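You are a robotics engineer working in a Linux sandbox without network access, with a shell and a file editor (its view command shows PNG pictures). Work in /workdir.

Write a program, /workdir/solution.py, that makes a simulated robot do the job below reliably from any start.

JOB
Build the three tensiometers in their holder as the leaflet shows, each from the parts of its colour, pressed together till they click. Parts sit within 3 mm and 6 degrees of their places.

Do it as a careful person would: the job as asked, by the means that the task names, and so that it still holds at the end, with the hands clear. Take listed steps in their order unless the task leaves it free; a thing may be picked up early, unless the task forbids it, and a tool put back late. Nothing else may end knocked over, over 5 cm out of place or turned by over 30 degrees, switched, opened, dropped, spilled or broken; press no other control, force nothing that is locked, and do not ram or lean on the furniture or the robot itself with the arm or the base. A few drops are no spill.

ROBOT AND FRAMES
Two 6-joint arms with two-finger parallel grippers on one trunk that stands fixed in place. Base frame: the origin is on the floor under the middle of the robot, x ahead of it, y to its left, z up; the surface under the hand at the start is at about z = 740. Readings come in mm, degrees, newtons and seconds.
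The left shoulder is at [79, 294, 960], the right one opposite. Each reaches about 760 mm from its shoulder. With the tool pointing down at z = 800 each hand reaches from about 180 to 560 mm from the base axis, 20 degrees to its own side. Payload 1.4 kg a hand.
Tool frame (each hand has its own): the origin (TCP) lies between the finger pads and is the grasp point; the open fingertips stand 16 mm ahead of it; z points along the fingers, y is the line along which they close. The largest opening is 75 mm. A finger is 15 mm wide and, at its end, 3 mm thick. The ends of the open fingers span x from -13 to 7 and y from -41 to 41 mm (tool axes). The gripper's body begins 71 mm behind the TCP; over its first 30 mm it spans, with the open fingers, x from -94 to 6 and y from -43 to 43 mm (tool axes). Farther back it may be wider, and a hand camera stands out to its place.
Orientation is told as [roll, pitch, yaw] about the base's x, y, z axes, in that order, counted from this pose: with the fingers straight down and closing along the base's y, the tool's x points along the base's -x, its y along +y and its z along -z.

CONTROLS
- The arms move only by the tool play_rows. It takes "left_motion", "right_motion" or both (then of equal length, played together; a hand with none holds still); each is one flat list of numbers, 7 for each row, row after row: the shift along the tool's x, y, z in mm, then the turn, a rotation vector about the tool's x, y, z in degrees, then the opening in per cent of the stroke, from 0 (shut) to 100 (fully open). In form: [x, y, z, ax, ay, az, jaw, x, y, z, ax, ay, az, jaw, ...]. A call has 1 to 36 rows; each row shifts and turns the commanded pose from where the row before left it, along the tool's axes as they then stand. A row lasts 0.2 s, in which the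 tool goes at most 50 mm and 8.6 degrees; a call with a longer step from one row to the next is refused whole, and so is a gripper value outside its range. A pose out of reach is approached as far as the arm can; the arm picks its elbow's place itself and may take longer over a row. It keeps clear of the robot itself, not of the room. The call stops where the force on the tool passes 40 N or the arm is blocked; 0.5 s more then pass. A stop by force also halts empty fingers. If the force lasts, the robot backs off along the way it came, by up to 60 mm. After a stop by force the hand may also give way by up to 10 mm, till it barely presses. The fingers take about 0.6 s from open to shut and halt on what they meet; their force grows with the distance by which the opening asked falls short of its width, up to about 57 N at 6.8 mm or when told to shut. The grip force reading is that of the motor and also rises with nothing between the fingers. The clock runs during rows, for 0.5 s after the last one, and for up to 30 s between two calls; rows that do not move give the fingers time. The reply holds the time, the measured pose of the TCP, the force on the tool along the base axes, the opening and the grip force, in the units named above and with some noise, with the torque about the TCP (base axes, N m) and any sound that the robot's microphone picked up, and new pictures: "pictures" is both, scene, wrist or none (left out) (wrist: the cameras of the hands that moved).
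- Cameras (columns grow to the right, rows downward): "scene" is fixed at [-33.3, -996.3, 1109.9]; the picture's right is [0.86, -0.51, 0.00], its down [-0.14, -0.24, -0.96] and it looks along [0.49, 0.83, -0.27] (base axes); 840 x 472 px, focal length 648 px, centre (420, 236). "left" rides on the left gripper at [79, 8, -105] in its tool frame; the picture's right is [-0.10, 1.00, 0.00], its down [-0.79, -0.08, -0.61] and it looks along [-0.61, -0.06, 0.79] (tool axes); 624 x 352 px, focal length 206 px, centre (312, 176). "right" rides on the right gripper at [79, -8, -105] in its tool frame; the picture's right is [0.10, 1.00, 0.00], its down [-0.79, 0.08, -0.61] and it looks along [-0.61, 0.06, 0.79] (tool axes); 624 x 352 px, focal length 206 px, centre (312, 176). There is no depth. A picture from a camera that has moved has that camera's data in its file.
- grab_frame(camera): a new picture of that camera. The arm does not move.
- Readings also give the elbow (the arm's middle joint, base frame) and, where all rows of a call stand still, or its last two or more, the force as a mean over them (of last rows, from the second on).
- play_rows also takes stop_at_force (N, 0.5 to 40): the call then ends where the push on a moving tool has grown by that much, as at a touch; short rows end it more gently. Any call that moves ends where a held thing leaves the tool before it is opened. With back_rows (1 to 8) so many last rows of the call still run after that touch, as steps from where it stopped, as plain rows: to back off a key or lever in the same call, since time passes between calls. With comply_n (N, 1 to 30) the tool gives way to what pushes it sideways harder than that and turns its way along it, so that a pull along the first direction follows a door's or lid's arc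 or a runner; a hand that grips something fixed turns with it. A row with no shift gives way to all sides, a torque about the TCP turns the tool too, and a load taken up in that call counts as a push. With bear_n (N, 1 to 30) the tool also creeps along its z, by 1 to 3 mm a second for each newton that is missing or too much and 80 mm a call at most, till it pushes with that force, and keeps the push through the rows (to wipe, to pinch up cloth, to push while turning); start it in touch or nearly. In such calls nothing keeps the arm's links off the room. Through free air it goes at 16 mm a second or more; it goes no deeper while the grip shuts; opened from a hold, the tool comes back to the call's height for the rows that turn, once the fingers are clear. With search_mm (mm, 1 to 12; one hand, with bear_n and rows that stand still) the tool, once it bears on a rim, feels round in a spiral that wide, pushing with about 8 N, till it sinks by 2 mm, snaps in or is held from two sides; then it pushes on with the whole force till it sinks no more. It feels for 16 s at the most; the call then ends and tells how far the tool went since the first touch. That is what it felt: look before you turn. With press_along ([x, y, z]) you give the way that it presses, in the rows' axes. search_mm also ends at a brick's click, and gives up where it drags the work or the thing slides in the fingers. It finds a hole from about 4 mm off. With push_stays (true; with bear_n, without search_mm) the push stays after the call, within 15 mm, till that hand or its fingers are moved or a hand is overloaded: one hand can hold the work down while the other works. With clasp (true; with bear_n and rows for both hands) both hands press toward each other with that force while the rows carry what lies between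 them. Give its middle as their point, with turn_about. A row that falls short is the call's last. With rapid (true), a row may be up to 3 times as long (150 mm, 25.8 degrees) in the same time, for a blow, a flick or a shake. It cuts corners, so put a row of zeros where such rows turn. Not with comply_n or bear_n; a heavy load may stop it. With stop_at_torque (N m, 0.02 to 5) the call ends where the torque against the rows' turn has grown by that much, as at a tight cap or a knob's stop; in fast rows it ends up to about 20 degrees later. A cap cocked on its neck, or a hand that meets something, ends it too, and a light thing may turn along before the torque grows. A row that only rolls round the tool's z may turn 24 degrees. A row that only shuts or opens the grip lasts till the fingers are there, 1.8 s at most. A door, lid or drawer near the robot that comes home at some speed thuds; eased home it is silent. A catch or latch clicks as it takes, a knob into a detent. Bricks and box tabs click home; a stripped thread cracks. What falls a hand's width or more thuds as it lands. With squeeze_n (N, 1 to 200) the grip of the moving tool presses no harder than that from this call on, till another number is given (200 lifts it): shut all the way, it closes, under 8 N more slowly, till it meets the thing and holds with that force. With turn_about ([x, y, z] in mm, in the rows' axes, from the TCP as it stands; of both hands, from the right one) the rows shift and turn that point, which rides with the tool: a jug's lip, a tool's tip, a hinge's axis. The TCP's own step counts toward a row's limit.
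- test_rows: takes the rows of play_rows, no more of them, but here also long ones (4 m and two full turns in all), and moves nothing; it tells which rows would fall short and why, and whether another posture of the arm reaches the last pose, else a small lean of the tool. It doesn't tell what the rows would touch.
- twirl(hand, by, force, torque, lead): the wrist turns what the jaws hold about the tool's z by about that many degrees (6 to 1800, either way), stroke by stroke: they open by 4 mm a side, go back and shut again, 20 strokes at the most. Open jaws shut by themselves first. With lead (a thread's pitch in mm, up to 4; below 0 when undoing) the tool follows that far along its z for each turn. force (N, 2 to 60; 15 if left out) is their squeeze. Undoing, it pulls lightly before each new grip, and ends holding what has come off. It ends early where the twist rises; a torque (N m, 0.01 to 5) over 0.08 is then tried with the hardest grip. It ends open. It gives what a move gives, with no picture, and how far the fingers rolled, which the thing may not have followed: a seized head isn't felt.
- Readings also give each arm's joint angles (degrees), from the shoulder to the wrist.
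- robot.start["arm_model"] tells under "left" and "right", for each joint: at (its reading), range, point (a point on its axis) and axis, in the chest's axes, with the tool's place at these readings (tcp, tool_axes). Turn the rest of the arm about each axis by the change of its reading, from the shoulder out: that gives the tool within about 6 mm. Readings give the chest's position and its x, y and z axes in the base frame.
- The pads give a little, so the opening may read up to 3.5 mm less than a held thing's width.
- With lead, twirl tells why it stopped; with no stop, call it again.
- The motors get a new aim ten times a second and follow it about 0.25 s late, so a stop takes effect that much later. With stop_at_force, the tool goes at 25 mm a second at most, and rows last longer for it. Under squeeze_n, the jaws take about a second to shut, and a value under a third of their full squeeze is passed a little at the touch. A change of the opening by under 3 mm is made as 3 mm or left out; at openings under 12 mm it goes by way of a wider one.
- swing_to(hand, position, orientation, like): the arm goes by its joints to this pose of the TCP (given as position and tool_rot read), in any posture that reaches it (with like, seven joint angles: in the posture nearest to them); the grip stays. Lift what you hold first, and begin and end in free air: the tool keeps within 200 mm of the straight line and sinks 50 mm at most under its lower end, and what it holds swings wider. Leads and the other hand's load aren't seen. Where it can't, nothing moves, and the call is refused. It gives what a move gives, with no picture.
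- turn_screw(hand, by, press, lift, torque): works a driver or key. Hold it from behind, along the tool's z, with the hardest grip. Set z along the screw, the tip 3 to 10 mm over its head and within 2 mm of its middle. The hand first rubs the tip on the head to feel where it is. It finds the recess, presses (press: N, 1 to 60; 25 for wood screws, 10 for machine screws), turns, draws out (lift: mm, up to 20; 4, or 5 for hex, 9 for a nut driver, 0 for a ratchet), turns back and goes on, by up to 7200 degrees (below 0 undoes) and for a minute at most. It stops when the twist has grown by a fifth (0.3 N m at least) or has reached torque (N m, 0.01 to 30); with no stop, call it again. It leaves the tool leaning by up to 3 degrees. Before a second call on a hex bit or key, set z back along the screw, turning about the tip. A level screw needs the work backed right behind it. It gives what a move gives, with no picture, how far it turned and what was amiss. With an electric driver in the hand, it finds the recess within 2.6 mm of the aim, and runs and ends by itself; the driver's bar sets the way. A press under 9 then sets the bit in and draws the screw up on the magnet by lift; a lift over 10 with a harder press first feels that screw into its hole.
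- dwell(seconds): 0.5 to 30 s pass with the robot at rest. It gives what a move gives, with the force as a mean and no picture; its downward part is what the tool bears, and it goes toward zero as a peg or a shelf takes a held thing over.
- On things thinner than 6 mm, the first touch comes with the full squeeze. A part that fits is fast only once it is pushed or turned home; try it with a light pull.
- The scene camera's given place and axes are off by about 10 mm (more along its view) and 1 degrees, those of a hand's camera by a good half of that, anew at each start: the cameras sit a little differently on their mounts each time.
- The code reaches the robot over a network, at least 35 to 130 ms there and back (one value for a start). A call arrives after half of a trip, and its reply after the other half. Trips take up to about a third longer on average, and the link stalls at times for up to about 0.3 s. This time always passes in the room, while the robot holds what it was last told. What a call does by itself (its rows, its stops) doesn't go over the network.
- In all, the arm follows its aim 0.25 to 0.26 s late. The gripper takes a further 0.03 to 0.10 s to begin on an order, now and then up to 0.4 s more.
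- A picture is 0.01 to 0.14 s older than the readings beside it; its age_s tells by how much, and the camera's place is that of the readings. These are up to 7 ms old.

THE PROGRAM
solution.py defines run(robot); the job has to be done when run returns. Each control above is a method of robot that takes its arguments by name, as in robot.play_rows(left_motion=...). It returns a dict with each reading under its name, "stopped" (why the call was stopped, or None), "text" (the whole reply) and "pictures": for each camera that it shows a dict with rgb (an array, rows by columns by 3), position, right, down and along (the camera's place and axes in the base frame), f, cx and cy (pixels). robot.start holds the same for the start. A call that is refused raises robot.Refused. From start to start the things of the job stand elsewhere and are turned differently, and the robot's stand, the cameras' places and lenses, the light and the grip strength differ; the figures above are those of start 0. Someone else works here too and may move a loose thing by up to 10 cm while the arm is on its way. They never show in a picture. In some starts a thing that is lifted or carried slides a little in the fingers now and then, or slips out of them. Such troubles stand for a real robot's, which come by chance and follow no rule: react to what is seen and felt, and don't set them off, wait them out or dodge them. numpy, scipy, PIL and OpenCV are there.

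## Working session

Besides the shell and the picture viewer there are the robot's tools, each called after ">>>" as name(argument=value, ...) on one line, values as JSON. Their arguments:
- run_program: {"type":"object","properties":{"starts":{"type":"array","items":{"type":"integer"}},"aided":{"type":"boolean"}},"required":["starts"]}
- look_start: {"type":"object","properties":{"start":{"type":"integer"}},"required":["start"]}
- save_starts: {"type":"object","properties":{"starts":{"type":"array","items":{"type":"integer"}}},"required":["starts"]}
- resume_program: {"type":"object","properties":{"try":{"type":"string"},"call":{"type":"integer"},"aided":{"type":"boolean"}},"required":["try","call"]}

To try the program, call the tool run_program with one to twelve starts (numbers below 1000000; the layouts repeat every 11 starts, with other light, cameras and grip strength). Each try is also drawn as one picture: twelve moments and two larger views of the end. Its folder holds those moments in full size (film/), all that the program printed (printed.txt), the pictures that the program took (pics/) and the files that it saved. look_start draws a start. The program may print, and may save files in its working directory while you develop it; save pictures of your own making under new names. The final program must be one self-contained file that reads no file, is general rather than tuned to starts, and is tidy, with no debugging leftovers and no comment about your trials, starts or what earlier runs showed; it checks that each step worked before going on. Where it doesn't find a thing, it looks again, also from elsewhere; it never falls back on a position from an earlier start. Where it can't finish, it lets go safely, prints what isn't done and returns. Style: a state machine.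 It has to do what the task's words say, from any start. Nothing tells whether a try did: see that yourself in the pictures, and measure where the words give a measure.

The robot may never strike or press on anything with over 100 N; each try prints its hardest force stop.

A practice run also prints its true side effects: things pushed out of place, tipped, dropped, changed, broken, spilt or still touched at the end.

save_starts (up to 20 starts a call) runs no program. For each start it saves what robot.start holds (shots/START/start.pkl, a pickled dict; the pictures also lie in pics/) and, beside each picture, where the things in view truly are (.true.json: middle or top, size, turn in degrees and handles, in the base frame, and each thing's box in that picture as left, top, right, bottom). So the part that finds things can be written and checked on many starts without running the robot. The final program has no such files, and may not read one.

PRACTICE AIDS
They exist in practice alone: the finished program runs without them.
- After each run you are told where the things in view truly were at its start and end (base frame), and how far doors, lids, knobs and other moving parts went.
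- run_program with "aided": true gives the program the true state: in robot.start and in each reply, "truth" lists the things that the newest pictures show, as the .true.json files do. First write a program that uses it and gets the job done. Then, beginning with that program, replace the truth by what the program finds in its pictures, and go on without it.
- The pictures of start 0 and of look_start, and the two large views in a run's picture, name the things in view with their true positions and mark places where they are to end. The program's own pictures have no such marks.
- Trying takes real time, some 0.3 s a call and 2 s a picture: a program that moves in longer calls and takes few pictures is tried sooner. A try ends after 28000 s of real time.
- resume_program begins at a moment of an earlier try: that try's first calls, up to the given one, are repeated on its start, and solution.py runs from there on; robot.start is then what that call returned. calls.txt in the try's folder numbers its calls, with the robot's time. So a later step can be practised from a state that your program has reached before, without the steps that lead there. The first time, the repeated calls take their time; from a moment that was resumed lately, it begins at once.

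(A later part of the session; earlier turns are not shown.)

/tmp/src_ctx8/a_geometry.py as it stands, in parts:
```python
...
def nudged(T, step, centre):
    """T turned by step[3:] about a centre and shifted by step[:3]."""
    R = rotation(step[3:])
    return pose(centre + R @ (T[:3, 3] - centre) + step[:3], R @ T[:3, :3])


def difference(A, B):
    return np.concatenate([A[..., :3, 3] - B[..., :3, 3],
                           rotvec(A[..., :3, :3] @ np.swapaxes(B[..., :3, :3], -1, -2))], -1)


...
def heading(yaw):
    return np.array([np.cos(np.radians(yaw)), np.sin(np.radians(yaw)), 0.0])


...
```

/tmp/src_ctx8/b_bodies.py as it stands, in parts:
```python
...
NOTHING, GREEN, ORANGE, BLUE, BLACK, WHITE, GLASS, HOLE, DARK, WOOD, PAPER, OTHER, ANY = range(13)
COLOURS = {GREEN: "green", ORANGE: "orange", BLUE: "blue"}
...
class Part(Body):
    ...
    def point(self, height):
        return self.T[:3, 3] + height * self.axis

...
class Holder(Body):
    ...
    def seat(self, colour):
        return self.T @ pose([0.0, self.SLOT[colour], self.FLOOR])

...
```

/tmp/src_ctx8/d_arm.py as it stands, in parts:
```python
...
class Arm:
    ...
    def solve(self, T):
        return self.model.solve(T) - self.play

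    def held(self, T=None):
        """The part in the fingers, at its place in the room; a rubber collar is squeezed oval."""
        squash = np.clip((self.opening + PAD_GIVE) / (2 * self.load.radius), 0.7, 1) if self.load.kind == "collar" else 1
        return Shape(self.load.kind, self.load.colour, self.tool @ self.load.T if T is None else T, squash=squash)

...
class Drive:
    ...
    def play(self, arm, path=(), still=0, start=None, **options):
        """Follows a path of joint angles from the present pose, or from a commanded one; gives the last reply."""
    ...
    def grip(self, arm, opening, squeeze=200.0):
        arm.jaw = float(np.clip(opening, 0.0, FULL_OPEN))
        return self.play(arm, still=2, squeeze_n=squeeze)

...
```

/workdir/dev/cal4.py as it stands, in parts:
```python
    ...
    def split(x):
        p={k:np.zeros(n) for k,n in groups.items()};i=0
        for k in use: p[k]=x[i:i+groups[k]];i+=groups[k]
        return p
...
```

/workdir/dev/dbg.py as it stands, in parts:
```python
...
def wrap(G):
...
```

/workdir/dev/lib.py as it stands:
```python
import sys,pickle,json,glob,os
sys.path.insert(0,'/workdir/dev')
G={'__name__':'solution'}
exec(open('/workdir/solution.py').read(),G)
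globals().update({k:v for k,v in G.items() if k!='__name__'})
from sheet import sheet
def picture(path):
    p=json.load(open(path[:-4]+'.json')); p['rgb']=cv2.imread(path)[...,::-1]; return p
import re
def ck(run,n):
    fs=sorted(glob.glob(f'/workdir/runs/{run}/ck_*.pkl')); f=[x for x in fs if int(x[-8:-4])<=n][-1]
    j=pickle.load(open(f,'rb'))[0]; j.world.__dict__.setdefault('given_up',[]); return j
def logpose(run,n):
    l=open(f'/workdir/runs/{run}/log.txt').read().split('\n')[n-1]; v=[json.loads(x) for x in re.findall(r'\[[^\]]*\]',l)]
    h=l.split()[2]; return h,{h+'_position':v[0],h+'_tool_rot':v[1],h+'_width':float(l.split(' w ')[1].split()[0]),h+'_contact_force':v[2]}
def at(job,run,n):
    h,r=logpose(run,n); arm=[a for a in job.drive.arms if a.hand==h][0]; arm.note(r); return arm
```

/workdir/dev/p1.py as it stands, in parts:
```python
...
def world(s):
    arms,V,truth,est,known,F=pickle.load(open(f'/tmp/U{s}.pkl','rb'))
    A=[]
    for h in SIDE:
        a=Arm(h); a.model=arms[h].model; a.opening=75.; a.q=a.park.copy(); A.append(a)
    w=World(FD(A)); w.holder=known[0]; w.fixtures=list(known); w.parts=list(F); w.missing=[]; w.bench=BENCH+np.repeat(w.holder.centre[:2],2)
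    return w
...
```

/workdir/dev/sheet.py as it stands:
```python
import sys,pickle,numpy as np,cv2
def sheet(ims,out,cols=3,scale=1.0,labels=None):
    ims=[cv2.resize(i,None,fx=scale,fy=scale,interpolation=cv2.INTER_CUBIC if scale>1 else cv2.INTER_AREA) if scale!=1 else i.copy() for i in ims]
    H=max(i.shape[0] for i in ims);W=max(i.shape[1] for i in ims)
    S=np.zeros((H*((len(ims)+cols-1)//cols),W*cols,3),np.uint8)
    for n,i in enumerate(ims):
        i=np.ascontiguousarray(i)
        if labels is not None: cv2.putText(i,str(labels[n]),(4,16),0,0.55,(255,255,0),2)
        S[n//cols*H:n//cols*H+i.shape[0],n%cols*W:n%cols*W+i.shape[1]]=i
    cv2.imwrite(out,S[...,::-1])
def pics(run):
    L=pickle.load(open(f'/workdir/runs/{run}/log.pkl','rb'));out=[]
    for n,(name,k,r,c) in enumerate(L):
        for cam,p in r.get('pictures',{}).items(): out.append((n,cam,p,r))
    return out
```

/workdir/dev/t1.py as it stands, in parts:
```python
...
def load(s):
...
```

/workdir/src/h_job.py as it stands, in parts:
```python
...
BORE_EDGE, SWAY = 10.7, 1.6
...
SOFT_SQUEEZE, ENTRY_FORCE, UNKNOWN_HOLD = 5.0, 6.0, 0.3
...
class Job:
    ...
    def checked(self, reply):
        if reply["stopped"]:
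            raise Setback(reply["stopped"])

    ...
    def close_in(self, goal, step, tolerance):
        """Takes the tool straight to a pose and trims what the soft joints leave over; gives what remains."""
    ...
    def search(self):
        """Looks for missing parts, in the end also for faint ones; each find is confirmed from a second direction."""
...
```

```bash
cd /workdir; sed -n '/^class Drive/,$p' src/d_arm.py
```

```text
class Drive:
    """Turns joint paths into rows and keeps both arms' readings up to date."""

    STEP, TURN, MOST_ROWS = 42.0, 7.5, 36

    def __init__(self, robot):
        self.robot = robot
        self.arms = [Arm(hand) for hand in SIDE]
        self.clicked = False
        self.note(robot.start)

    def other(self, arm):
        return self.arms[arm is self.arms[0]]

    def note(self, reply):
        self.clicked |= "snap" in str(reply.get("heard"))
        for arm in self.arms:
            arm.note(reply)

    def rows(self, arm, path, start):
        rows = []
        for goal in arm.model.as_read(np.reshape(path, (-1, 6))) if len(path) else ():
            for T in between(start, goal, self.STEP, self.TURN):
                step, start = inverse(start) @ T, T
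                rows.append([*step[:3, 3], *rotvec(step[:3, :3])])
        return rows

    def play(self, arm, path=(), still=0, start=None, **options):
        """Follows a path of joint angles from the present pose, or from a commanded one; gives the last reply."""
        rows = self.rows(arm, path, arm.read if start is None else start) + [[0.0] * 6] * still
        motion = np.c_[rows, np.full(len(rows), 100 * arm.jaw / FULL_OPEN)]
        for first in range(0, len(motion), self.MOST_ROWS):
            chunk = {arm.hand + "_motion": motion[first:first + self.MOST_ROWS].ravel().tolist()}
            reply = self.robot.play_rows(**chunk, **options)
            self.note(reply)
            if reply["stopped"]:
                break
        return reply

    def travel(self, arm, path):
        """Follows a long path, after which nothing is known of the play in the joints."""
        arm.play = np.zeros(6)
        return self.play(arm, path, still=1)

    def slide(self, arm, goal, step=12.0):
        """Takes the tool straight toward a pose, as far as the arm reaches."""
        path = arm.solve(between(arm.tool, goal, step, 3.0))
        return self.play(arm, path[:np.cumprod(joint_room(path) >= -2).sum()], still=1)

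    def grip(self, arm, opening, squeeze=200.0):
        arm.jaw = float(np.clip(opening, 0.0, FULL_OPEN))
        return self.play(arm, still=2, squeeze_n=squeeze)

    def picture(self, arm):
        return self.play(arm, still=2, pictures="wrist")["pictures"][arm.hand]


class Pusher:
    """Moves a held part along its seat's axis while the soft arm presses down with a chosen force."""

    def __init__(self, drive, arm, seated):
        self.drive, self.arm, self.seated = drive, arm, seated
        self.axis = (seated @ arm.load.T)[:3, 2]
        self.commanded, self.level, self.force, self.slant = arm.read, self.height, 0.0, 0.0

    @property
    def height(self):
        """How far the part is above its seat."""
        end = self.arm.load.point(0)
        return float((carry(self.arm.tool, end) - carry(self.seated, end)) @ self.axis)

    def go(self, level, force=0.0, slant=0.0):
        n = int(max(1, abs(level - self.level) / 4, abs(force - self.force) / 4))
        levels, forces, slants = np.linspace((self.level, self.force, self.slant), (level, force, slant), n + 1)[1:].T[..., None]
        path = self.arm.pressing(self.arm.solve(shifted(self.seated, levels * self.axis)), forces, slants)
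        if np.isnan(path).any():
            raise Setback(f"the {self.arm.hand} arm can't reach that far")
        reply = self.drive.play(self.arm, path, still=1, start=self.commanded)
        self.commanded, self.level, self.force, self.slant = self.arm.model.as_read(path[-1]), level, force, slant
        if reply["stopped"]:
            self.commanded, self.level, self.force = self.arm.read, self.height, 0.0
        print(f"      push {level:.1f} {force:.0f}N h {self.height:.1f}", difference(self.arm.tool, shifted(self.seated, self.height * self.axis)), self.arm.force.round(), reply.get("heard") or "", reply["stopped"] or "", f"s{slant:.2f}" if slant else "")  #DEV
        return reply

    def harder(self):
        """Presses one step harder, as straight as can be without the arm counting as blocked; tells whether more is to be had."""
        arm, force = self.arm, self.force + PRESS_STEP
        slants = np.arange(self.slant, np.clip(-0.8 * self.seated[2, 2], 0.1, MOST_SLANT), 0.02)
        leads = arm.pressing(arm.solve(self.seated)[None], force, slants[:, None])
        slants = slants[norm(arm.model.as_read(leads)[:, :3, 3] - arm.read[:3, 3]) < MOST_LAG]
        return len(slants) > 0 and not self.go(0.0, force, slants[0])["stopped"] and norm(arm.force) < MOST_FORCE
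```

```bash
cd /workdir; awk '/^\[471 .*approach/,/^\[525 .*approach/' runs/042_start82/dev.txt | cut -c1-150; sed -n 505,526p runs/042_start82/log.txt | cut -c1-150
```

```text
[471 912s r1126] approach green gauge at [ 342. -493.  758.] t6 right lean 38 h22 cost 1.5 open 62 -> STACK
   look 86 target [51 78] c [ 340.8 -491.5  758.3] t5.2
   look 87 target [58 91] c [ 340.4 -491.   758.1] t4.6
[477 926s r1140] grasp 
   look 88 load 0.70 d [-0.2 -0.5  0.7 -1.1] lean 36
[480 931s r1144] carry w 46.8
[482 940s r1154] line_up 
   look 89 target [102 120] c [513.3 -12.6 842.1] t0.5 load 0.71 d [-0.3 -0.4  0.8 -1. ] lean 36
   look 90 target [109 132] c [513.4 -12.7 841.9] t0.7 load 0.68 d [ 0.1 -0.4  0.2 -0.6] lean 37
[488 947s r1163] enter 
      push 6.5 0N h 12.0 [ 3.   2.7 -0.1  0.7 -0.9 -0. ] [-4. -2.  0.]   
      push 7.0 0N h 12.0 [ 3.   2.8 -0.1  0.7 -0.9 -0. ] [-3. -1.  0.]   
      push 7.0 2N h 11.7 [ 2.7  1.6 -0.1  0.7 -0.9 -0. ] [-3. -2.  2.]   
      push 6.7 4N h 11.0 [ 2.5  1.3 -0.1  0.4 -0.5 -0.2] [-3. -3.  3.]   
      push 6.0 6N h 10.3 [ 2.1  1.2 -0.1  0.6 -0.4 -0.1] [-3. -2.  6.]   
      push 10.3 0N h 13.3 [ 0.8  1.1 -0.   0.5 -0.1  0. ] [-4. -2. -2.]   
      push 16.5 0N h 18.8 [ 0.7  1.1 -0.   0.4 -0.  -0.1] [-5. -3. -2.]   
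[495 955s r1173] line_up 
   look 91 target [107 128] c [513.2 -12.9 841.7] t0.6 load 0.65 d [-0.1 -0.3  0.5 -0.8] lean 37
   look 92 target [107 131] c [513.  -13.  841.9] t0.5 load 0.68 d [ 0.3 -0.3  0.  -0.3] lean 37
[500 960s r1181] enter 
      push 6.5 0N h 6.9 [-1.3  0.3  0.  -0.2 -0.2 -0.1] [10.  6.  2.]   
      push 1.9 0N h 5.2 [ 2.1  2.3 -0.1  0.3 -1.2 -0.1] [6. 4. 4.]   
      push 0.2 0N h 5.0 [ 2.5  2.6 -0.1  0.5 -1.5 -0.2] [5. 4. 6.]   
      push 0.0 2N h 4.7 [ 1.6  2.3 -0.1  0.4 -1.2 -0.1] [ 2. -0.  4.]   
      push 0.0 4N h 3.4 [-0.   1.4 -0.   0.2 -0.7 -0. ] [3. 2. 7.]   
      push 0.0 6N h 2.7 [-1.4  1.   0.   0.1 -0.2  0. ] [ 3.  1. 10.]   
[506 966s r1189] press 
      push 0.0 10N h 0.7 [-3.4 -0.6  0.  -0.1  0.3 -0.1] [-2. -1. 10.]   
      push 0.0 14N h -1.3 [-4.5 -2.6  0.1 -0.7  0.7  0.1] [-2. -2. 12.]   
      push 0.0 18N h -2.9 [-6.2 -2.6  0.1 -0.9  1.1 -0.1] [-1. -2. 14.]   
      push 0.0 22N h -3.8 [-7.6 -3.   0.1 -1.   1.6 -0.1] [-2. -2. 18.]   
      push 0.0 26N h -6.6 [-8.8 -4.4  0.2 -1.3  2.2 -0. ] [ 2.  0. 23.]   
      push 0.0 30N h -9.9 [-10.4  -4.6   0.2  -1.6   2.6  -0.1] [ 0.  0. 23.]   
      push 0.0 34N h -12.7 [-12.4  -7.3   0.2  -2.1   3.1  -0.2] [ 1. -1. 23.] snap  
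      push 0.0 0N h 1.5 [-5.1 -2.8  0.1 -0.5  0.9 -0.4] [4. 3. 7.]   
[514 976s r1202] plumb 
[522 989s r1219] leave 
[524 993s r1222] verify 
   look 93 target [ 86 111] c [512.7 -11.8 842.2] t1.0
   check 57/75 share 1.27 at 0 [-0.8 -0.5  1.9] 3.7
[525 994s r1223] choose 
[525 994s r1223] approach orange gauge at [ 412. -400.  769.] t4 right lean 38 h22 cost 1.6 open 62 -> STACK
505 965.5 right 2 [513.7, -9.7, 957.8] [-1.7, -38.0, 39.5] w 46.8 g 55.1 F [3.0, 1.5, 6.7]  
506 966.5 right 2 [512.3, -10.1, 957.1] [-1.4, -37.5, 39.4] w 46.8 g 55.3 F [2.7, 0.7, 9.5]  
507 967.5 right 2 [509.1, -11.9, 955.6] [-1.5, -37.4, 39.4] w 46.8 g 54.6 F [-1.8, -1.3, 10.5]  
508 968.5 right 2 [507.9, -13.9, 953.6] [-1.8, -36.7, 39.7] w 46.8 g 54.6 F [-2.4, -1.8, 12.2]  
509 969.5 right 2 [506.2, -13.9, 952.0] [-1.6, -36.3, 39.4] w 46.8 g 54.6 F [-1.4, -2.3, 14.5]  
510 970.5 right 2 [504.8, -14.3, 951.1] [-1.4, -35.8, 39.3] w 46.8 g 54.6 F [-2.5, -1.6, 18.3]  
511 971.5 right 2 [503.6, -15.7, 948.3] [-1.2, -35.1, 39.3] w 46.8 g 55.0 F [2.0, 0.2, 23.1]  
512 972.5 right 2 [501.9, -15.9, 945.0] [-1.2, -34.7, 39.2] w 46.8 g 54.8 F [0.3, 0.0, 23.1]  
513 973.5 right 2 [499.9, -18.6, 942.1] [-1.3, -33.9, 39.2] w 46.8 g 54.4 F [0.8, -0.6, 23.4] snap 
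514 975.9 right 9 [507.4, -14.1, 956.4] [-1.5, -36.7, 39.1] w 46.8 g 54.9 F [4.5, 2.9, 7.1]  
515 976.9 right 2 [507.9, -13.4, 956.1] [-1.7, -37.0, 39.2] w 47.1 g 8.2 F [-1.1, 0.2, 2.0]  
516 982.9 right 27 [512.3, -9.7, 957.2] [-1.6, -37.9, 39.4] w 47.1 g 8.0 F [5.1, 1.6, 1.2]  
517 984.0 right 2 [512.2, -10.5, 956.8] [-1.6, -38.2, 39.3] w 47.1 g 8.0 F [4.4, 3.3, 3.2]  
518 985.0 right 2 [513.2, -10.5, 956.3] [-1.6, -38.1, 39.6] w 47.1 g 8.0 F [-3.9, -1.6, 0.8]  
519 986.0 right 2 [513.5, -10.0, 956.4] [-1.7, -38.5, 39.6] w 47.1 g 8.0 F [2.2, 1.5, 3.0]  
520 987.0 right 2 [513.4, -10.3, 956.4] [-1.7, -38.3, 39.6] w 47.1 g 8.0 F [0.7, 1.1, 2.2]  
521 988.0 right 2 [514.0, -10.5, 956.1] [-1.6, -38.0, 39.6] w 47.1 g 7.8 F [-3.3, -2.1, -0.3]  
522 989.0 right 2 [513.9, -10.6, 956.3] [-1.7, -38.3, 39.6] w 47.1 g 8.4 F [4.8, 3.0, 3.8]  
523 990.6 right 2 [514.1, -10.4, 956.4] [-1.5, -38.5, 39.5] w 62.3 g 0.0 F [-2.2, -0.8, -0.9]  
524 992.6 right 7 [482.6, -38.4, 1003.3] [-2.0, -36.5, 39.6] w 62.3 g 0.1 F [0.0, 0.6, -1.3]  
525 993.6 right 2 [482.6, -38.4, 1003.4] [-2.0, -36.5, 39.6] w 62.3 g 0.0 F [-0.7, 1.0, -1.5]  
526 1002.0 right 35 [376.9, -393.0, 836.7] [-0.4, -35.0, -22.2] w 62.3 g 0.0 F [0.7, 0.4, 0.6]  
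```

```bash
cd /workdir; sed -n '1,/^class Drive/p' src/d_arm.py; grep -n "class Model" -A95 src/c_vision.py src/a_geometry.py src/b_bodies.py | head -5; grep -n "^class \|^def " src/a_geometry.py src/b_bodies.py src/c_vision.py
```

```text
from c_vision import *  #DEV


# ---------------------------------------------------------------- the arms

FULL_OPEN, PAD_GIVE = 75.0, 0.8
PRESS_STEP, MOST_FORCE, MOST_SLANT, MOST_LAG = 4.0, 33.0, 0.55, 109.0
STIFFNESS = np.radians([400.0, 400.0, 400.0, 13.0, 13.0, 13.0])


class Setback(Exception):
    """A step did not go as planned."""


def finger_spheres():
    """Spheres (x, y, z, radius) that cover a shut finger, with a margin that grows from its tip."""
    rows = []
    for z, far, thickness, radius in ((15, -6.4, 3, 2), (9, -12, 4.2, 2.2), (1, -19, 5.8, 2.5), (-10, -28, 7.4, 3),
                                      (-22, -38, 12, 4), (-33, -53, 16.5, 5), (-47, -92, 22, 6), (-58, -92, 26, 7)):
        inset = radius / 2
        for x in np.linspace(far + inset, 7 - inset, int((7 - far) / (3.2 * radius)) + 2):
            rows += [(x, y, z, radius) for y in (inset, thickness - inset)]
    return np.array(rows, float)


def palm_spheres(mount):
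    """Spheres that cover the gripper's body and its camera."""
    camera = carry(mount, np.vstack([grid([-8, 8], [-8, 8], [-25, -9]), [0, 0, -17]]))
    rows = [(*p, 8.0) for p in camera] + [(x, camera[-1, 1], -124, 10) for x in np.arange(-5, 80, 12)]
    rows += [(*p, 19) for p in grid([-82, -56, -30, -4], [-32, 0, 32], [-78])]
    rows += [(-82, y, -104, 20) for y in (-15, 15)] + [(-44, 0, z, 36) for z in (-105, -130, -155, -178)]
    return np.array(rows, float)


FINGER_SPHERES = finger_spheres()


class Arm:
    """One arm: its readings, its calibration and the space that it takes up."""

    def __init__(self, hand):
        self.hand, self.side, self.model = hand, SIDE[hand], ArmModel(hand)
        self.palm = palm_spheres(self.model.given_mount)
        self.park = np.array([12 * self.side - 12, -5, 100, 78, 0, 0])
        self.jaw, self.play, self.light = FULL_OPEN, np.zeros(6), None
        self.load = self.taken = self.load_agreement = None
        self.read = self.q = self.opening = self.force = None

    def note(self, reply):
        R = Rotation.from_euler("xyz", reply[self.hand + "_tool_rot"], degrees=True).as_matrix()
        self.read = pose(reply[self.hand + "_position"], R @ DOWN)
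        self.q = self.model.from_read(self.read)
        self.opening = float(reply[self.hand + "_width"])
        self.force = np.array(reply.get(self.hand + "_mean force") or reply[self.hand + "_contact_force"], float)

    @property
    def tool(self):
        return self.model.tool(self.q + self.play)

    def solve(self, T):
        return self.model.solve(T) - self.play

    def held(self, T=None):
        """The part in the fingers, at its place in the room; a rubber collar is squeezed oval."""
        squash = np.clip((self.opening + PAD_GIVE) / (2 * self.load.radius), 0.7, 1) if self.load.kind == "collar" else 1
        return Shape(self.load.kind, self.load.colour, self.tool @ self.load.T if T is None else T, squash=squash)

    def hand_spheres(self, opening, load=None):
        fingers = [(FINGER_SPHERES + [0, opening / 2, 0, 0]) * [1, side, 1, 1] for side in (1, -1)]
        skin = carry(load.T, load.skin()) if load else np.zeros((0, 3))
        return np.vstack([*fingers, self.palm, np.c_[skin, np.full(len(skin), 0.5)]])

    def link_spheres(self, q):
        """Centres and radii of spheres over the links, for each row of joint angles; and the tool's poses."""
        shoulder, elbow, wrist, tool = self.model.frames(np.atleast_2d(q))
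        a, b, c = shoulder[:, None, :3, 3], elbow[:, None, :3, 3], wrist[:, None, :3, 3]
        t = np.linspace(0, 1, 6)[:, None]
        motors = carry(wrist, [(0, 0, -38), (0, 0, -74), (52, 0, -74), (76, 0, -74)])
        centres = np.concatenate([a + t * (b - a), b + t[1:] * (c - b), motors], 1)
        return centres, np.r_[[62.0] * 6, 66, 62, 58, 54, 52, 46, 44, 38, 40], tool

    def spheres(self, q, opening, load=None):
        centres, radii, tool = self.link_spheres(q)
        hand = self.hand_spheres(opening, load)
        return np.concatenate([carry(tool, hand[:, :3]), centres[:, 3:]], 1), np.r_[hand[:, 3], radii[3:]]

    def bulk(self, q):
        """A few large spheres that cover the whole arm."""
        centres, radii, tool = self.link_spheres(q)
        hand = np.array([(-44, 0, -130, 52), (-70, 0, -70, 72), (-15, 0, -62, 72), (-10, 0, -10, 54),
                         (30, 0, -124, 26), (82, 0, -118, 32)], float)
        return np.vstack([centres[0], carry(tool[0], hand[:, :3])]), np.r_[radii, hand[:, 3]]

    @staticmethod
    def pressing(q, force, slant=0.0):
        """The joint angles to ask for so that the soft arm, held at q, presses down; an outward slant spares the wrist."""
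        wrist, tool = (T[..., :3, 3] for T in links(q)[2:])
        levers = (links(q[..., None, :] + 1e-3 * np.eye(6))[3][..., :3, 3] - tool[..., None, :]) / 1e-3
        push = force * (slant * unit((tool - wrist) * [1, 1, 0]) - UP)
        return q + np.degrees((levers * push[..., None, :]).sum(-1)) / 1000 / STIFFNESS


class Drive:
src/a_geometry.py:24:def norm(v):
src/a_geometry.py:28:def unit(v):
src/a_geometry.py:33:def ramp(x, low, high):
src/a_geometry.py:37:def rotation(vector):
src/a_geometry.py:41:def rotvec(R):
src/a_geometry.py:45:def about(axis, angle):
src/a_geometry.py:57:def pose(position, R=np.eye(3)):
src/a_geometry.py:64:def inverse(T):
src/a_geometry.py:69:def carry(T, points):
src/a_geometry.py:75:def shifted(T, shift):
src/a_geometry.py:79:def nudged(T, step, centre):
src/a_geometry.py:85:def difference(A, B):
src/a_geometry.py:90:def along(origin, axis):
src/a_geometry.py:97:def angle(a, b):
src/a_geometry.py:101:def turn_onto(a, b):
src/a_geometry.py:105:def heading(yaw):
src/a_geometry.py:109:def bearing(v):
src/a_geometry.py:113:def tool_pose(position, yaw, tilt):
src/a_geometry.py:118:def grid(*axes):
src/a_geometry.py:122:def between(A, B, step, turn):
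src/a_geometry.py:140:def links(q):
src/a_geometry.py:151:def joint_angles(T, leeway=0.0):
src/a_geometry.py:172:def joint_room(q):
src/a_geometry.py:179:class ArmModel:
src/b_bodies.py:17:def profile(kind, c):
src/b_bodies.py:31:def seat_height(kind, colour):
src/b_bodies.py:39:def stack_profile(top, colour):
src/b_bodies.py:50:class Box:
src/b_bodies.py:71:class Cylinder:
src/b_bodies.py:85:def cast_all(things, eye, rays):
src/b_bodies.py:95:def line_samples(a, b, step, surface):
src/b_bodies.py:103:def circle_samples(centre, radius, step, surface):
src/b_bodies.py:110:def loop_samples(corners, step, surface):
src/b_bodies.py:114:def box_samples(low, high, step, surface):
src/b_bodies.py:121:class Body:
src/b_bodies.py:148:class Part(Body):
src/b_bodies.py:246:class Shape(Part):
src/b_bodies.py:258:class Holder(Body):
src/b_bodies.py:297:class Rack(Body):
src/b_bodies.py:317:class Leaflet(Body):
src/b_bodies.py:342:def finger_points(points, side, opening):
src/c_vision.py:6:class View:
src/c_vision.py:196:class Sighting:
src/c_vision.py:257:def fit_body(body, views, covariance, reaches, things=()):
src/c_vision.py:272:def spread(shift, turn, frame=np.eye(3)):
src/c_vision.py:280:def fit_mount(rig, views):
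src/c_vision.py:311:class Estimator:
```

```bash
cd /workdir; python -c "
import json,glob
f=glob.glob('shots/5/pics/*scene*.true.json')[0]; d=json.load(open(f)); print(str(d)[:900])"; grep -n "target.* t[0-9.]* load\|check" runs/042_start82/dev.txt | awk 'NR>6' | cut -c1-100 | grep -v "\-1[01][0-9]\.\|\-20[0-9]\." ; cat dev/pr.py | head -30
```

```text
{'time_s': 0.0, 'things': [{'name': 'ceramic cup', 'centre': [565.0, 130.0, 778.0], 'size': [24.0, 24.0, 76.0], 'yaw': -130.0, 'tilt': 0, 'foot_top_z': [740.0, 816.0], 'box': [416, 143, 429, 166]}, {'name': 'drip collar', 'centre': [312.0, -115.0, 746.0], 'size': [42.0, 42.0, 12.0], 'yaw': 20.0, 'tilt': 0, 'foot_top_z': [740.0, 752.0], 'box': [433, 342, 458, 366]}, {'name': 'ceramic cup', 'centre': [473.0, 79.0, 778.0], 'size': [24.0, 24.0, 76.0], 'yaw': 175.0, 'tilt': 0, 'foot_top_z': [740.0, 816.0], 'box': [407, 201, 420, 221]}, {'name': 'drip collar', 'centre': [389.0, -56.0, 746.0], 'size': [42.0, 42.0, 12.0], 'yaw': -132.0, 'tilt': 0, 'foot_top_z': [740.0, 752.0], 'box': [433, 286, 457, 310]}, {'name': 'ceramic cup', 'centre': [351.0, 306.0, 778.0], 'size': [24.0, 24.0, 76.0], 'yaw': -35.0, 'tilt': 0, 'foot_top_z': [740.0, 816.0], 'box': [259, 177, 279, 199]}, {'name': 'drip collar'
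122:   check 66/81 share 0.64 at 0 [ 0.4 -0.6 -0.4] 0.7
153:   check 88/96 share 0.73 at 0 [ 0.4 -0.3 -0.7] 0.8
182:   check 86/93 share 0.65 at 0 [-0.3  0.6  2.3] 0.6
206:   check 76/86 share 0.74 at 0 [-0.   0.1 -0.7] 0.4
215:   look 48 target [ 99 111] c [512.8 -12.8 819.2] t0.5 load 0.75 d [-0.3  0.  -0.2  0.4] lean 30
216:   look 49 target [103 114] c [512.9 -12.9 819. ] t0.6 load 0.76 d [-0.3  0.  -0.2  0.3] lean 30
224:   check 65/66 share 0.76 at 0 [ 0.9 -0.  -1.4] 0.1
243:   check 63/63 share 0.67 at 0 [ 0.4  0.4 -1.2] 0.2
262:   check 61/62 share 0.80 at 0 [ 0.7  0.5 -1. ] 0.1
271:   look 66 target [ 87 115] c [511.8 -14.2 819.3] t1.1 load 0.76 d [-0.   0.  -0.8  0.7] lean 83
272:   look 67 target [102 150] c [512.8 -14.1 820.6] t0.5 load 0.78 d [-0.4 -0.1 -0.7  0.4] lean 83
288:   check 60/75 share 0.83 at 0 [0.9 0.6 1.4] 0.7
316:   check 51/77 share 0.58 at 0 [ 1.1 -0.2  2. ] 1.2
356:   check 69/84 share 0.55 at 4 [0.9 0.3 1.4] 0.5
365:   look 89 target [102 120] c [513.3 -12.6 842.1] t0.5 load 0.71 d [-0.3 -0.4  0.8 -1. ] lean 36
366:   look 90 target [109 132] c [513.4 -12.7 841.9] t0.7 load 0.68 d [ 0.1 -0.4  0.2 -0.6] lean 37
376:   look 91 target [107 128] c [513.2 -12.9 841.7] t0.6 load 0.65 d [-0.1 -0.3  0.5 -0.8] lean 37
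377:   look 92 target [107 131] c [513.  -13.  841.9] t0.5 load 0.68 d [ 0.3 -0.3  0.  -0.3] lean 37
398:   check 57/75 share 1.27 at 0 [-0.8 -0.5  1.9] 3.7
424:   check 41/73 share 0.69 at 0 [-0.4 -0.8  2.5] 2.6
453:   check 56/74 share 0.71 at 0 [-1.2 -0.9  2.6] 3.2
"""press summary: per press, max force, sink, click, then check"""
import sys,re
for run in sys.argv[1:]:
    print('==',run); name='';cur=None
    for l in open(run+('/dev.txt' if __import__('os').path.exists(run+'/dev.txt') else '/printed.txt')):
        m=re.match(r'\[(\d+) .*?\] (\w+) ?(.*)',l)
        if m:
            if m[2]=='approach': name=' '.join(m[3].split()[:2])+' '+re.search(r'(left|right) lean \S+ h\S+',m[3])[0]
            if m[2]=='press': cur=[m[1],name,[],[]]
            if m[2]=='choose' and cur:
                p=max(cur[2],key=lambda r:r[0]) if cur[2] else (0,0,0,'')
                print(cur[0],cur[1],'F',p[0],'h',p[1],'Fz',p[2],p[3],'| end h',cur[2][-1][1] if cur[2] else '',cur[3]); cur=None
        elif cur and l.startswith('      push'):
            m=re.match(r' +push \S+ (\d+)N h (\S+) \[.*?\] \[(.*?)\](.*)',l); cur[2].append((int(m[1]),m[2],m[3].split()[-1],m[4].strip()[:30]))
        elif cur and l.startswith('   check'): cur[3].append(re.sub(r'\s+',' ',l.split('at')[1]).strip())grep: warning: stray \ before -
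```

```bash
cd /workdir; sed -n '/^class Sighting/,$p' src/c_vision.py; sed -n 1,48p src/b_bodies.py
```

```text
class Sighting:
    """Points on a body's edges and the places in a picture where those edges were found."""

    NOISE, BIAS, SHIFT, ENOUGH = 0.3, 0.18, 0.08, 20

    def __init__(self, view, body, points, uv, normals, surfaces, reach):
        offset, found = view.locate_any(uv, normals, reach) if surfaces[0] == ANY else view.locate(uv, normals, surfaces, reach)
        self.view, self.body, self.expected, self.surfaces = view, body, len(points), surfaces[found]
        self.points, self.normals = points[found], normals[found]
        self.uv = (uv + offset[:, None] * normals)[found]

    @classmethod
    def of(cls, view, body, things, reach):
        centre, depth = view.project(body.centre)
        if depth < 20 or (np.abs(centre - view.c) > view.c + 2.5 * view.f * body.size / depth).any():
            return None
        local = carry(inverse(body.T), view.eye)
        points, directions, surfaces = map(np.concatenate, zip(*body.edges(local, 2.5 * depth / view.f)))
        points = points * body.scale
        world = carry(body.T, points)
        uv, depth = view.project(world)
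        ok = view.shows(uv) & (depth > 25)
        if ok.sum() < 5:
            return None
        points, uv, depth, surfaces = points[ok], uv[ok], depth[ok], surfaces[ok]
        n = view.normals(world[ok], directions[ok] @ body.T[:3, :3].T)
        probes = np.vstack([uv + k * n for k in (0, -0.3, 0.3, -2, 2)])
        t, met = cast_all([body] + view.in_front(body, things), view.eye, view.rays(probes))
        t, met = t.reshape(5, -1), met.reshape(5, -1)
        inner = met == surfaces
        dark = np.isin(met[1:3], (BLACK, HOLE, DARK)).all(0) & (surfaces == DARK)
        marked = np.isin(met[1:3], tuple(COLOURS)).any(0) & (surfaces == DARK)
        border = (inner[1] != inner[2]) & (inner[1] == inner[3]) & (inner[2] == inner[4]) & ~dark & ~marked
        ok = ((np.maximum(t[1], t[2]) > depth - 2.5) & (t[0] > depth - 4) & (np.abs(t[1:3] - depth).min(0) < 8)
              & (border | (surfaces == ANY)))
        if ok.sum() < 5:
            return None
        n[np.where(surfaces == ANY, t[4] < t[3], inner[2])] *= -1
        return cls(view, body, points[ok], uv[ok], n[ok], surfaces[ok], reach)

    def errors(self):
        return ((self.view.project(carry(self.body.T, self.points))[0] - self.uv) * self.normals).sum(1)

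    def agreeing(self):
        return int((np.abs(self.errors()) < 1.0).sum())

    def equations(self, centre, reach):
        """Normal equations for a shift of the body and a turn of it about the centre."""
        view, n = self.view, self.normals
        world = carry(self.body.T, self.points)
        P = (world - view.eye) @ view.T[:3, :3]
        slope = np.c_[n, -(n * P[:, :2]).sum(1) / P[:, 2]] * (view.f / P[:, 2:]) @ view.T[:3, :3].T
        J = np.c_[slope, np.radians(np.cross(world - centre, slope)), np.ones(len(n)), n]
        r = self.errors()
        scale = self.NOISE + 0.3 * max(reach - 2, 0)
        w = 1 / (scale ** 2 + 0.6 * r ** 2) / max(1.0, len(r) / self.ENOUGH / (1 + self.body.size // 100 * 2))
        H, g = J.T @ (J * w[:, None]), J.T @ (r * w)
        K = H[:6, 6:] @ np.linalg.inv(H[6:, 6:] + np.diag(np.array([self.BIAS, self.SHIFT, self.SHIFT]) ** -2))
        return H[:6, :6] - K @ H[6:, :6], g[:6] - K @ g[6:]


def fit_body(body, views, covariance, reaches, things=()):
    """Fits one body to pictures whose camera poses are known; gives (agreeing, expected, covariance)."""
    prior, moved, seen = np.linalg.inv(covariance), np.zeros(6), []
    H = prior
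    for reach in reaches:
        seen = [s for s in (Sighting.of(v, body, things, reach) for v in views) if s]
        for _ in range(2):
            terms = [s.equations(body.centre, reach) for s in seen]
            H = prior + sum(t[0] for t in terms)
            step = -np.linalg.solve(H, prior @ moved + sum(t[1] for t in terms))
            body.move(step)
            moved += step
    return sum(s.agreeing() for s in seen), sum(s.expected for s in seen), np.linalg.inv(H)


def spread(shift, turn, frame=np.eye(3)):
    """A pose covariance from standard deviations along and about the axes of a frame."""
    C = np.zeros((6, 6))
    C[:3, :3] = frame @ np.diag(np.broadcast_to(shift, 3) ** 2.0) @ frame.T
    C[3:, 3:] = frame @ np.diag(np.broadcast_to(turn, 3) ** 2.0) @ frame.T
    return C


def fit_mount(rig, views):
    """Finds how a hand's camera sits on it from the outline of the fingers; gives values and covariance."""
    rows = [(*line_samples(*finger_points([a, b], side, views[0].opening), 2.5, DARK), np.full(1, side * outward))
            for side in (1, -1) for a, b, outward in FINGER_EDGES]
    points, directions, surfaces = (np.concatenate([r[k] for r in rows]) for k in range(3))
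    outward = np.concatenate([np.repeat(r[3], len(r[0])) for r in rows])
    sigma = rig.SPREAD[rig.MOUNT]
    fingers, best = Body(None), (-1, None, None)

    def sight(view, reach):
        view.T, view.hidden[:] = np.eye(4), 0
        world = carry(fingers.T, points)
        n = view.normals(world, directions @ fingers.T[:3, :3].T)
        n *= np.sign(np.where(outward == 0, -n[:, 1], n[:, 0] * outward))[:, None]
        return Sighting(view, fingers, points, view.project(world)[0], n, surfaces, reach)

    for start in grid([-5, 0, 5], [-6, 0, 6], [-9, 0, 9]):
        values = np.r_[start, 0, 0, 0]
        for reach in (8, 5, 3, 2, 2):
            fingers.T = inverse(rig.given_mount @ pose(values[:3], rotation(values[3:])))
            seen = [sight(v, reach) for v in views]
            terms = [s.equations(np.zeros(3), reach) for s in seen]
            H = np.diag(sigma ** -2) + sum(t[0] for t in terms) / len(views)
            values = values - np.linalg.solve(H, values / sigma ** 2 - sum(t[1] for t in terms) / len(views))
        share = sum(s.agreeing() for s in seen) / sum(s.expected for s in seen)
        if share > best[0]:
            best = (share, values, np.linalg.inv(H))
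    print('mount', best[0], best[1])  #DEV
    return best[1:]


class Estimator:
    """Joint Gaussian estimate of the rigs' errors and of the poses of the bodies on the bench."""

    def __init__(self, rigs):
        self.items, self.P = [], np.zeros((0, 0))
        for rig in rigs:
            self.put(rig, np.diag(rig.SPREAD ** 2))

    @property
    def bodies(self):
        return [item for item in self.items if isinstance(item, Body)]

    def span(self, item):
        sizes = [6 if isinstance(i, Body) else len(i.values) for i in self.items]
        k = self.items.index(item)
        return np.arange(sum(sizes[:k]), sum(sizes[:k + 1]))

    def drop(self, item):
        if item in self.items:
            gone = self.span(item)
            self.P = np.delete(np.delete(self.P, gone, 0), gone, 1)
            self.items.remove(item)

    def put(self, item, covariance):
        self.drop(item)
        self.items.append(item)
        n = len(self.P)
        self.P = np.pad(self.P, (0, len(covariance)))
        self.P[n:, n:] = covariance

    def loosen(self, item, covariance):
        self.P[np.ix_(self.span(item), self.span(item))] += covariance

    def update(self, views, reaches, things=(), commit=True, matches=None):
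        """Adjusts everything to some pictures; gives each body's (agreeing, expected) edge counts."""
        n = len(self.P)
        prior = np.diag(np.concatenate([np.zeros(n)] + [v.rig.PLAY ** -2 for v in views]))
        prior[:n, :n] = np.linalg.inv(self.P)
        spans = {item: self.span(item) for item in self.items}
        moved, H, seen = np.concatenate([np.zeros(n)] + [v.play for v in views]), prior, []
        for reach in reaches:
            seen = matches or [[s for s in (Sighting.of(v, b, [*self.bodies, *things], reach) for b in self.bodies) if s]
                               for v in views]
            for _ in range(2):
                H, g = prior.copy(), prior @ moved
                for k, view in enumerate(views):
                    self.gather(view, seen[k], reach, spans, n + 6 * k + np.arange(6), H, g)
                step = -np.linalg.solve(H, g)
                moved += step
                for item, span in spans.items():
                    item.move(step[span])
                for k, view in enumerate(views):
                    view.play = moved[n + 6 * k:n + 6 * k + 6].copy()
                    view.place()
        if commit:
            self.P = np.linalg.inv(H)[:n, :n]
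            self.P = (self.P + self.P.T) / 2
        counts = {}
        for s in itertools.chain(*seen):
            counts[s.body] = counts.get(s.body, 0) + np.array([s.agreeing(), s.expected])
        return counts

    @staticmethod
    def gather(view, sightings, reach, spans, play_span, H, g):
        rig, m = view.rig, len(view.rig.values)
        probe = 1e-3 * np.eye(m + 6)
        camera = difference(rig.camera(view, rig.values + probe[:, :m], view.play + probe[:, m:]), view.T).T / 1e-3
        for s in sightings:
            if (len(s.points) if reach > 2 else s.agreeing()) < 0.45 * s.expected:
                continue
            Hs, gs = s.equations(s.body.centre, reach)
            J = -camera
            J[:3] += np.radians(np.cross(J[3:].T, s.body.centre - view.eye)).T
            J = np.c_[J, np.eye(6)]
            span = np.r_[spans[rig], play_span, spans[s.body]]
            H[np.ix_(span, span)] += J.T @ Hs @ J
            g[span] += J.T @ gs
from a_geometry import *  #DEV


# ---------------------------------------------------------------- models of the things

NOTHING, GREEN, ORANGE, BLUE, BLACK, WHITE, GLASS, HOLE, DARK, WOOD, PAPER, OTHER, ANY = range(13)
COLOURS = {GREEN: "green", ORANGE: "orange", BLUE: "blue"}
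STEPS = ("cup", "shaft", "collar", "tube", "gauge")
PUSH_FITS = ("shaft", "tube", "gauge")
SHAFT_LENGTH = {GREEN: 70.0, ORANGE: 110.0, BLUE: 150.0}
SPIGOT, SOCKET_RADIUS, COLLAR_BORE = 11.0, 6.2, 11.0
BOARD = 12.0
CORNERS = grid([-1, 1], [-1, 1], [-1, 1])
RESTING_TILTS = {"cup": (0, 88), "shaft": (0, 93), "collar": (0, 90), "tube": (0, 90), "gauge": (0, 58, 90, 180)}


def profile(kind, c):
    """A part as a row of cylinders from its lower end: (from, to, radius, surface)."""
    if kind == "cup":
        return [(0, 3, 7.5, WHITE), (3, 38, 10.8, WHITE), (38, 65.3, 11.95, c), (65.3, 76, 5.5, WHITE)]
    if kind == "shaft":
        n = SHAFT_LENGTH[c]
        return [(0, 17.5, 12.9, c), (17.5, n - 10.8, 9.85, c), (n - 10.8, n, 5.5, WHITE)]
    if kind == "tube":
        return [(0, 16, 12.85, c), (16, 36, 10.6, GLASS), (36, 45.5, 12.85, c), (45.5, 56, 5.5, WHITE)]
    if kind == "gauge":
        return [(0, 17.3, 12.85, c), (17.3, 32.3, 23.8, c), (32.3, 34, 23.5, WHITE)]
    return [(0, 11.4, 20.9, BLACK)]


def seat_height(kind, colour):
    """How far a part's lower end stands above that of the cup in a finished tensiometer."""
    shaft = profile("cup", colour)[-1][0]
    tube = shaft + profile("shaft", colour)[-1][0]
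    return {"cup": 0.0, "shaft": shaft, "collar": shaft + 19.0, "tube": tube,
            "gauge": tube + profile("tube", colour)[-1][0]}[kind]


def stack_profile(top, colour):
    """The profile of a tensiometer that is built up to and with one kind of part."""
    sections = []
    for kind in STEPS[:STEPS.index(top) + 1]:
        new = np.array(profile(kind, colour), float) + np.array([1, 1, 0, 0]) * seat_height(kind, colour)
        low, high = new[0, 0], new[-1, 1]
        sections = [*((a, min(b, low), r, s) for a, b, r, s in sections if a < low - 0.1), *new,
                    *((max(a, high), b, r, s) for a, b, r, s in sections if b > high)]
    return sections
```

```bash
cd /workdir; cat > /tmp/exp.py <<'EOF'
def truth(tag,y=-15):
    job.drive.play(job.arm,still=2,pictures='both')
    t=[x for x in S['truth'] if abs(x['centre'][0]-515)<15 and abs(x['centre'][1]-y)<15]
    print(tag,[(x['name'][-5:],*[int(c) for c in x['centre']],x['tilt']) for x in sorted(t,key=lambda x:x['centre'][2])])
import io,contextlib
state=job.choose; n=0
def quiet(f):
    with contextlib.redirect_stdout(io.StringIO()): return f()
print('seat',job.world.holder.seat(GREEN)[:3,3])
job.arm=job.drive.arms[1]
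while state and job.todo[0]==('gauge',GREEN):
    name=state.__name__
    if name=='plumb':
        self=job
        truth('before plumb')
        arm, upright, foot = self.arm, self.pusher.seated, self.world.holder.seat(self.todo[0][1])[:3, 3]
        self.drive.grip(arm, 0, SOFT_SQUEEZE)
        truth('light')
        leans = np.r_[SWAY / 2, np.linspace(SWAY, 0.4, 24)]
        sway = [nudged(upright, np.r_[0, 0, 0, lean * heading(36 * k)], foot) for k, lean in enumerate(leans)]
        self.checked(self.drive.play(arm, arm.solve(np.array([*sway, upright])), still=1, start=self.pusher.commanded))
        truth('swayed %s'%difference(arm.tool,upright))
        self.close_in(upright, 3.0, 1.2)
        truth('closed %s'%difference(arm.tool,upright))
        print('held',arm.held().centre)
        state=job.leave; continue
    state=quiet(state)
    if name in('carry','line_up','enter','leave','verify'):
        truth(name); s=job.world.stacks[GREEN]; print('    est top',s.point(s.length),'held',job.arm.held().centre if job.arm.load else '',S['calls'])
EOF
echo /workdir/runs/042_start82/ck_0471.pkl > /tmp/resume; ls runs/042_start82/ck_047*
```

```text
runs/042_start82/ck_0471.pkl
```

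>>> resume_program(try="042_start82", call=471, aided=true)

```text
start 82: the program ran to its end; ended at 987 s after 48 calls; force stops 0; side effects: none; picture: runs/043_start82/film.png
truly, at the start (base frame, mm): ceramic cup middle [565.0, 130.0, 778.0], turned -130.0 degrees; drip collar middle [312.0, -115.0, 746.0], turned 20.0 degrees; ceramic cup middle [473.0, 79.0, 778.0], turned 175.0 degrees; drip collar middle [389.0, -56.0, 746.0], turned -132.0 degrees; ceramic cup middle [351.0, 306.0, 778.0], turned -35.0 degrees; drip collar middle [407.0, 47.0, 746.0], turned 109.0 degrees; shaft middle [460.0, 372.0, 751.0], turned 48.0 degrees; sight tube middle [356.0, -563.0, 753.0], turned 46.0 degrees; vacuum gauge middle [343.0, -494.0, 757.0], turned 100.0 degrees; shaft middle [505.0, 205.0, 807.0], turned -90.0 degrees; sight tube middle [357.0, -79.0, 753.0], turned 4.0 degrees; vacuum gauge middle [413.0, -401.0, 769.0], turned 53.0 degrees; shaft middle [505.0, 287.0, 827.0], turned -90.0 degrees; sight tube middle [340.0, -325.0, 753.0], turned -152.0 degrees; vacuum gauge middle [573.0, -332.0, 757.0], turned -133.0 degrees; cup rack middle [460.0, 205.0, 757.0], turned -90.0 degrees
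truly, at the end (base frame, mm): ceramic cup middle [515.0, -15.0, 790.0], turned -148.0 degrees; drip collar middle [515.0, -16.0, 842.0], turned 12.0 degrees; ceramic cup middle [515.0, -110.0, 790.0], turned 166.0 degrees; drip collar middle [515.0, -205.0, 842.0], turned -144.0 degrees; ceramic cup middle [515.0, -205.0, 790.0], turned -126.0 degrees; drip collar middle [515.0, -110.0, 842.0], turned 79.0 degrees; shaft middle [515.0, -15.0, 853.0], turned 162.0 degrees; sight tube middle [515.0, -15.0, 906.0], turned -150.0 degrees; vacuum gauge middle [515.0, -15.0, 942.0], turned -179.0 degrees; shaft middle [515.0, -110.0, 873.0], turned -119.0 degrees; sight tube middle [515.0, -110.0, 946.0], turned 22.0 degrees; vacuum gauge middle [413.0, -401.0, 769.0], turned 53.0 degrees; shaft middle [515.0, -205.0, 893.0], turned -132.0 degrees; sight tube middle [515.0, -205.0, 986.0], turned 70.0 degrees; vacuum gauge middle [573.0, -332.0, 757.0], turned -133.0 degrees; cup rack middle [460.0, 205.0, 757.0], turned -90.0 degrees
seat [512.6 -13.1 752.2]
carry [('c cup', 515, -14, 790, 0), ('ollar', 516, -15, 842, 0), ('shaft', 515, -14, 853, 0), (' tube', 515, -14, 906, 0), ('gauge', 518, -17, 976, 3)]
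    est top [513.7 -13.1 932.7] held [515.4 -14.2 973.6] 482
line_up [('c cup', 515, -14, 790, 0), ('ollar', 516, -15, 842, 0), ('shaft', 515, -14, 853, 0), (' tube', 515, -14, 906, 0), ('gauge', 516, -12, 955, 3)]
    est top [514.4 -12.3 932. ] held [515.2 -12.2 954.1] 492
enter [('c cup', 515, -14, 790, 1), ('ollar', 516, -14, 842, 1), ('shaft', 516, -13, 853, 1), (' tube', 517, -12, 906, 1), ('gauge', 516, -12, 944, 3)]
    est top [514.4 -12.3 932. ] held [514.2 -12.3 941. ] 498
before plumb [('c cup', 515, -15, 790, 2), ('ollar', 513, -16, 842, 2), ('shaft', 513, -16, 853, 2), (' tube', 511, -17, 906, 2), ('gauge', 510, -18, 942, 2)]
light [('c cup', 515, -15, 790, 1), ('ollar', 514, -16, 842, 2), ('shaft', 513, -16, 853, 2), (' tube', 512, -16, 906, 2), ('gauge', 511, -17, 942, 2)]
swayed [ 0.4  0.6  1.2  0.1 -0.2  0.1] [('c cup', 515, -15, 790, 1), ('ollar', 515, -15, 842, 1), ('shaft', 515, -14, 853, 1), (' tube', 515, -14, 906, 1), ('gauge', 515, -14, 942, 1)]
closed [-0.1  0.3  0.8  0.2 -0.3  0. ] [('c cup', 515, -15, 790, 1), ('ollar', 515, -15, 842, 1), ('shaft', 515, -15, 853, 1), (' tube', 514, -14, 906, 1), ('gauge', 514, -14, 942, 1)]
held [512.7 -12.6 940.4]
leave [('c cup', 515, -15, 790, 0), ('ollar', 515, -16, 842, 0), ('shaft', 515, -15, 853, 0), (' tube', 515, -15, 906, 0), ('gauge', 515, -15, 942, 0)]
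    est top [514.4 -12.3 932. ] held  517
verify [('c cup', 515, -15, 790, 0), ('ollar', 515, -16, 842, 0), ('shaft', 515, -15, 853, 0), (' tube', 515, -15, 906, 0), ('gauge', 515, -15, 942, 0)]
    est top [512.6 -12.9 956.2] held  519
END real 680 calls 519
```

```bash
cd /workdir/dev; rm /tmp/exp.py; cat > lean1.py <<'EOF'
from lib import *
import dbg; dbg.wrap(G)
for d in sorted(glob.glob('/workdir/runs/038_*')+glob.glob('/workdir/runs/041_*')+glob.glob('/workdir/runs/042_*')):
    run=os.path.basename(d); w=ck(run,9999).world; res={}; cur=None; st=None
    for l in open(d+'/dev.txt'):
        m=re.match(r'\[(\d+) .*?\] (\w+) ?(.*)',l)
        if m:
            st=m[2]
            if st=='approach': cur=m[3].split()[:2]
        elif st=='verify' and cur[1]=='gauge' and 'target' in l:
            c=np.array(re.search(r' c \[(.*?)\]',l)[1].split(),float); col={v:k for k,v in COLOURS.items()}[cur[0]]
            s=w.holder.seat(col)[:3,3]; res[cur[0]]=(c-s)[:2]*2.1
    print(run[-2:],*[f'{k[0]} {v}' for k,v in res.items()])
EOF
python lean1.py
```

```text
50 g [-0.4  0. ] o [-1.  -0.4] b [2.1 0.5]
51 g [0.6 0.5] o [-1.6  1.4] b [2.3 1.2]
52 g [2.  1.8] o [0.5 1. ] b [2.3 1.8]
54 g [1.5 0.5] o [-0.2 -1.6] b [-2.  -2.9]
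59 g [ 2.4 -1.8] o [ 0.4 -0.4] b [ 1.7 -0.4]
60 g [2.3 1.5] o [-0.5 -1.2] b [1.7 0.5]
61 g [ 0.6 -0.1] o [-0.3 -0.9] b [2.2 1. ]
62 g [0.4 0.6] o [-0.7  1.4] b [0.3 1.6]
63 g [ 0.6 -0.5] o [0.3 0.3] b [1.6 2.8]
64 g [1.4 0.4] o [1.8 0.8] b [ 1.3 -0.6]
65 g [1.4 2.7] b [-0.5 -0.8]
66 g [0.4 0.2] o [-0.5  0.4] b [1.5 0.8]
67 g [ 0.3 -0.3] o [-0.5  0.1] b [1.6 0.9]
68 g [-0.4 -0.1] o [-0.2  0. ] b [ 1.8 -0.5]
69 g [0.3 0.3] o [-0.3  1.1] b [2.  1.1]
70 g [ 1.7 -1.6] o [0.8 0. ] b [ 2.3 -0.6]
71 g [0.9 1.7] o [0.6 1. ] b [1.3 0.6]
72 g [ 0.  -0.7] o [-1.4 -1.6] b [-3.1 -1.2]
73 g [1.4 1. ] o [-0.6 -0.3] b [0.4 1.6]
74 g [ 0.3 -0.1] o [-0.1  1. ] b [1.3 0.6]
75 g [ 0.9 -0.2] o [-0.4  0.4] b [1.8 0. ]
76 g [1.  0.4] o [-0.9 -0.4] b [-4.5 -3.6]
77 g [1.1 0.2] o [-0.7  0.6] b [0.6 0.6]
78 g [0.2 1.7] o [0.3 0.8] b [1.9 1.7]
79 g [-0.5  0.3] o [0.9 0.8] b [1.5 0.3]
80 g [0.8 0.3] o [-0.1  0.1] b [1.5 0.1]
81 g [ 0.6 -2.2] o [0.4 0.1] b [0.8 0.5]
82 g [0.1 2.4] o [-0.3  1.2] b [-0.5 -0.5]
```

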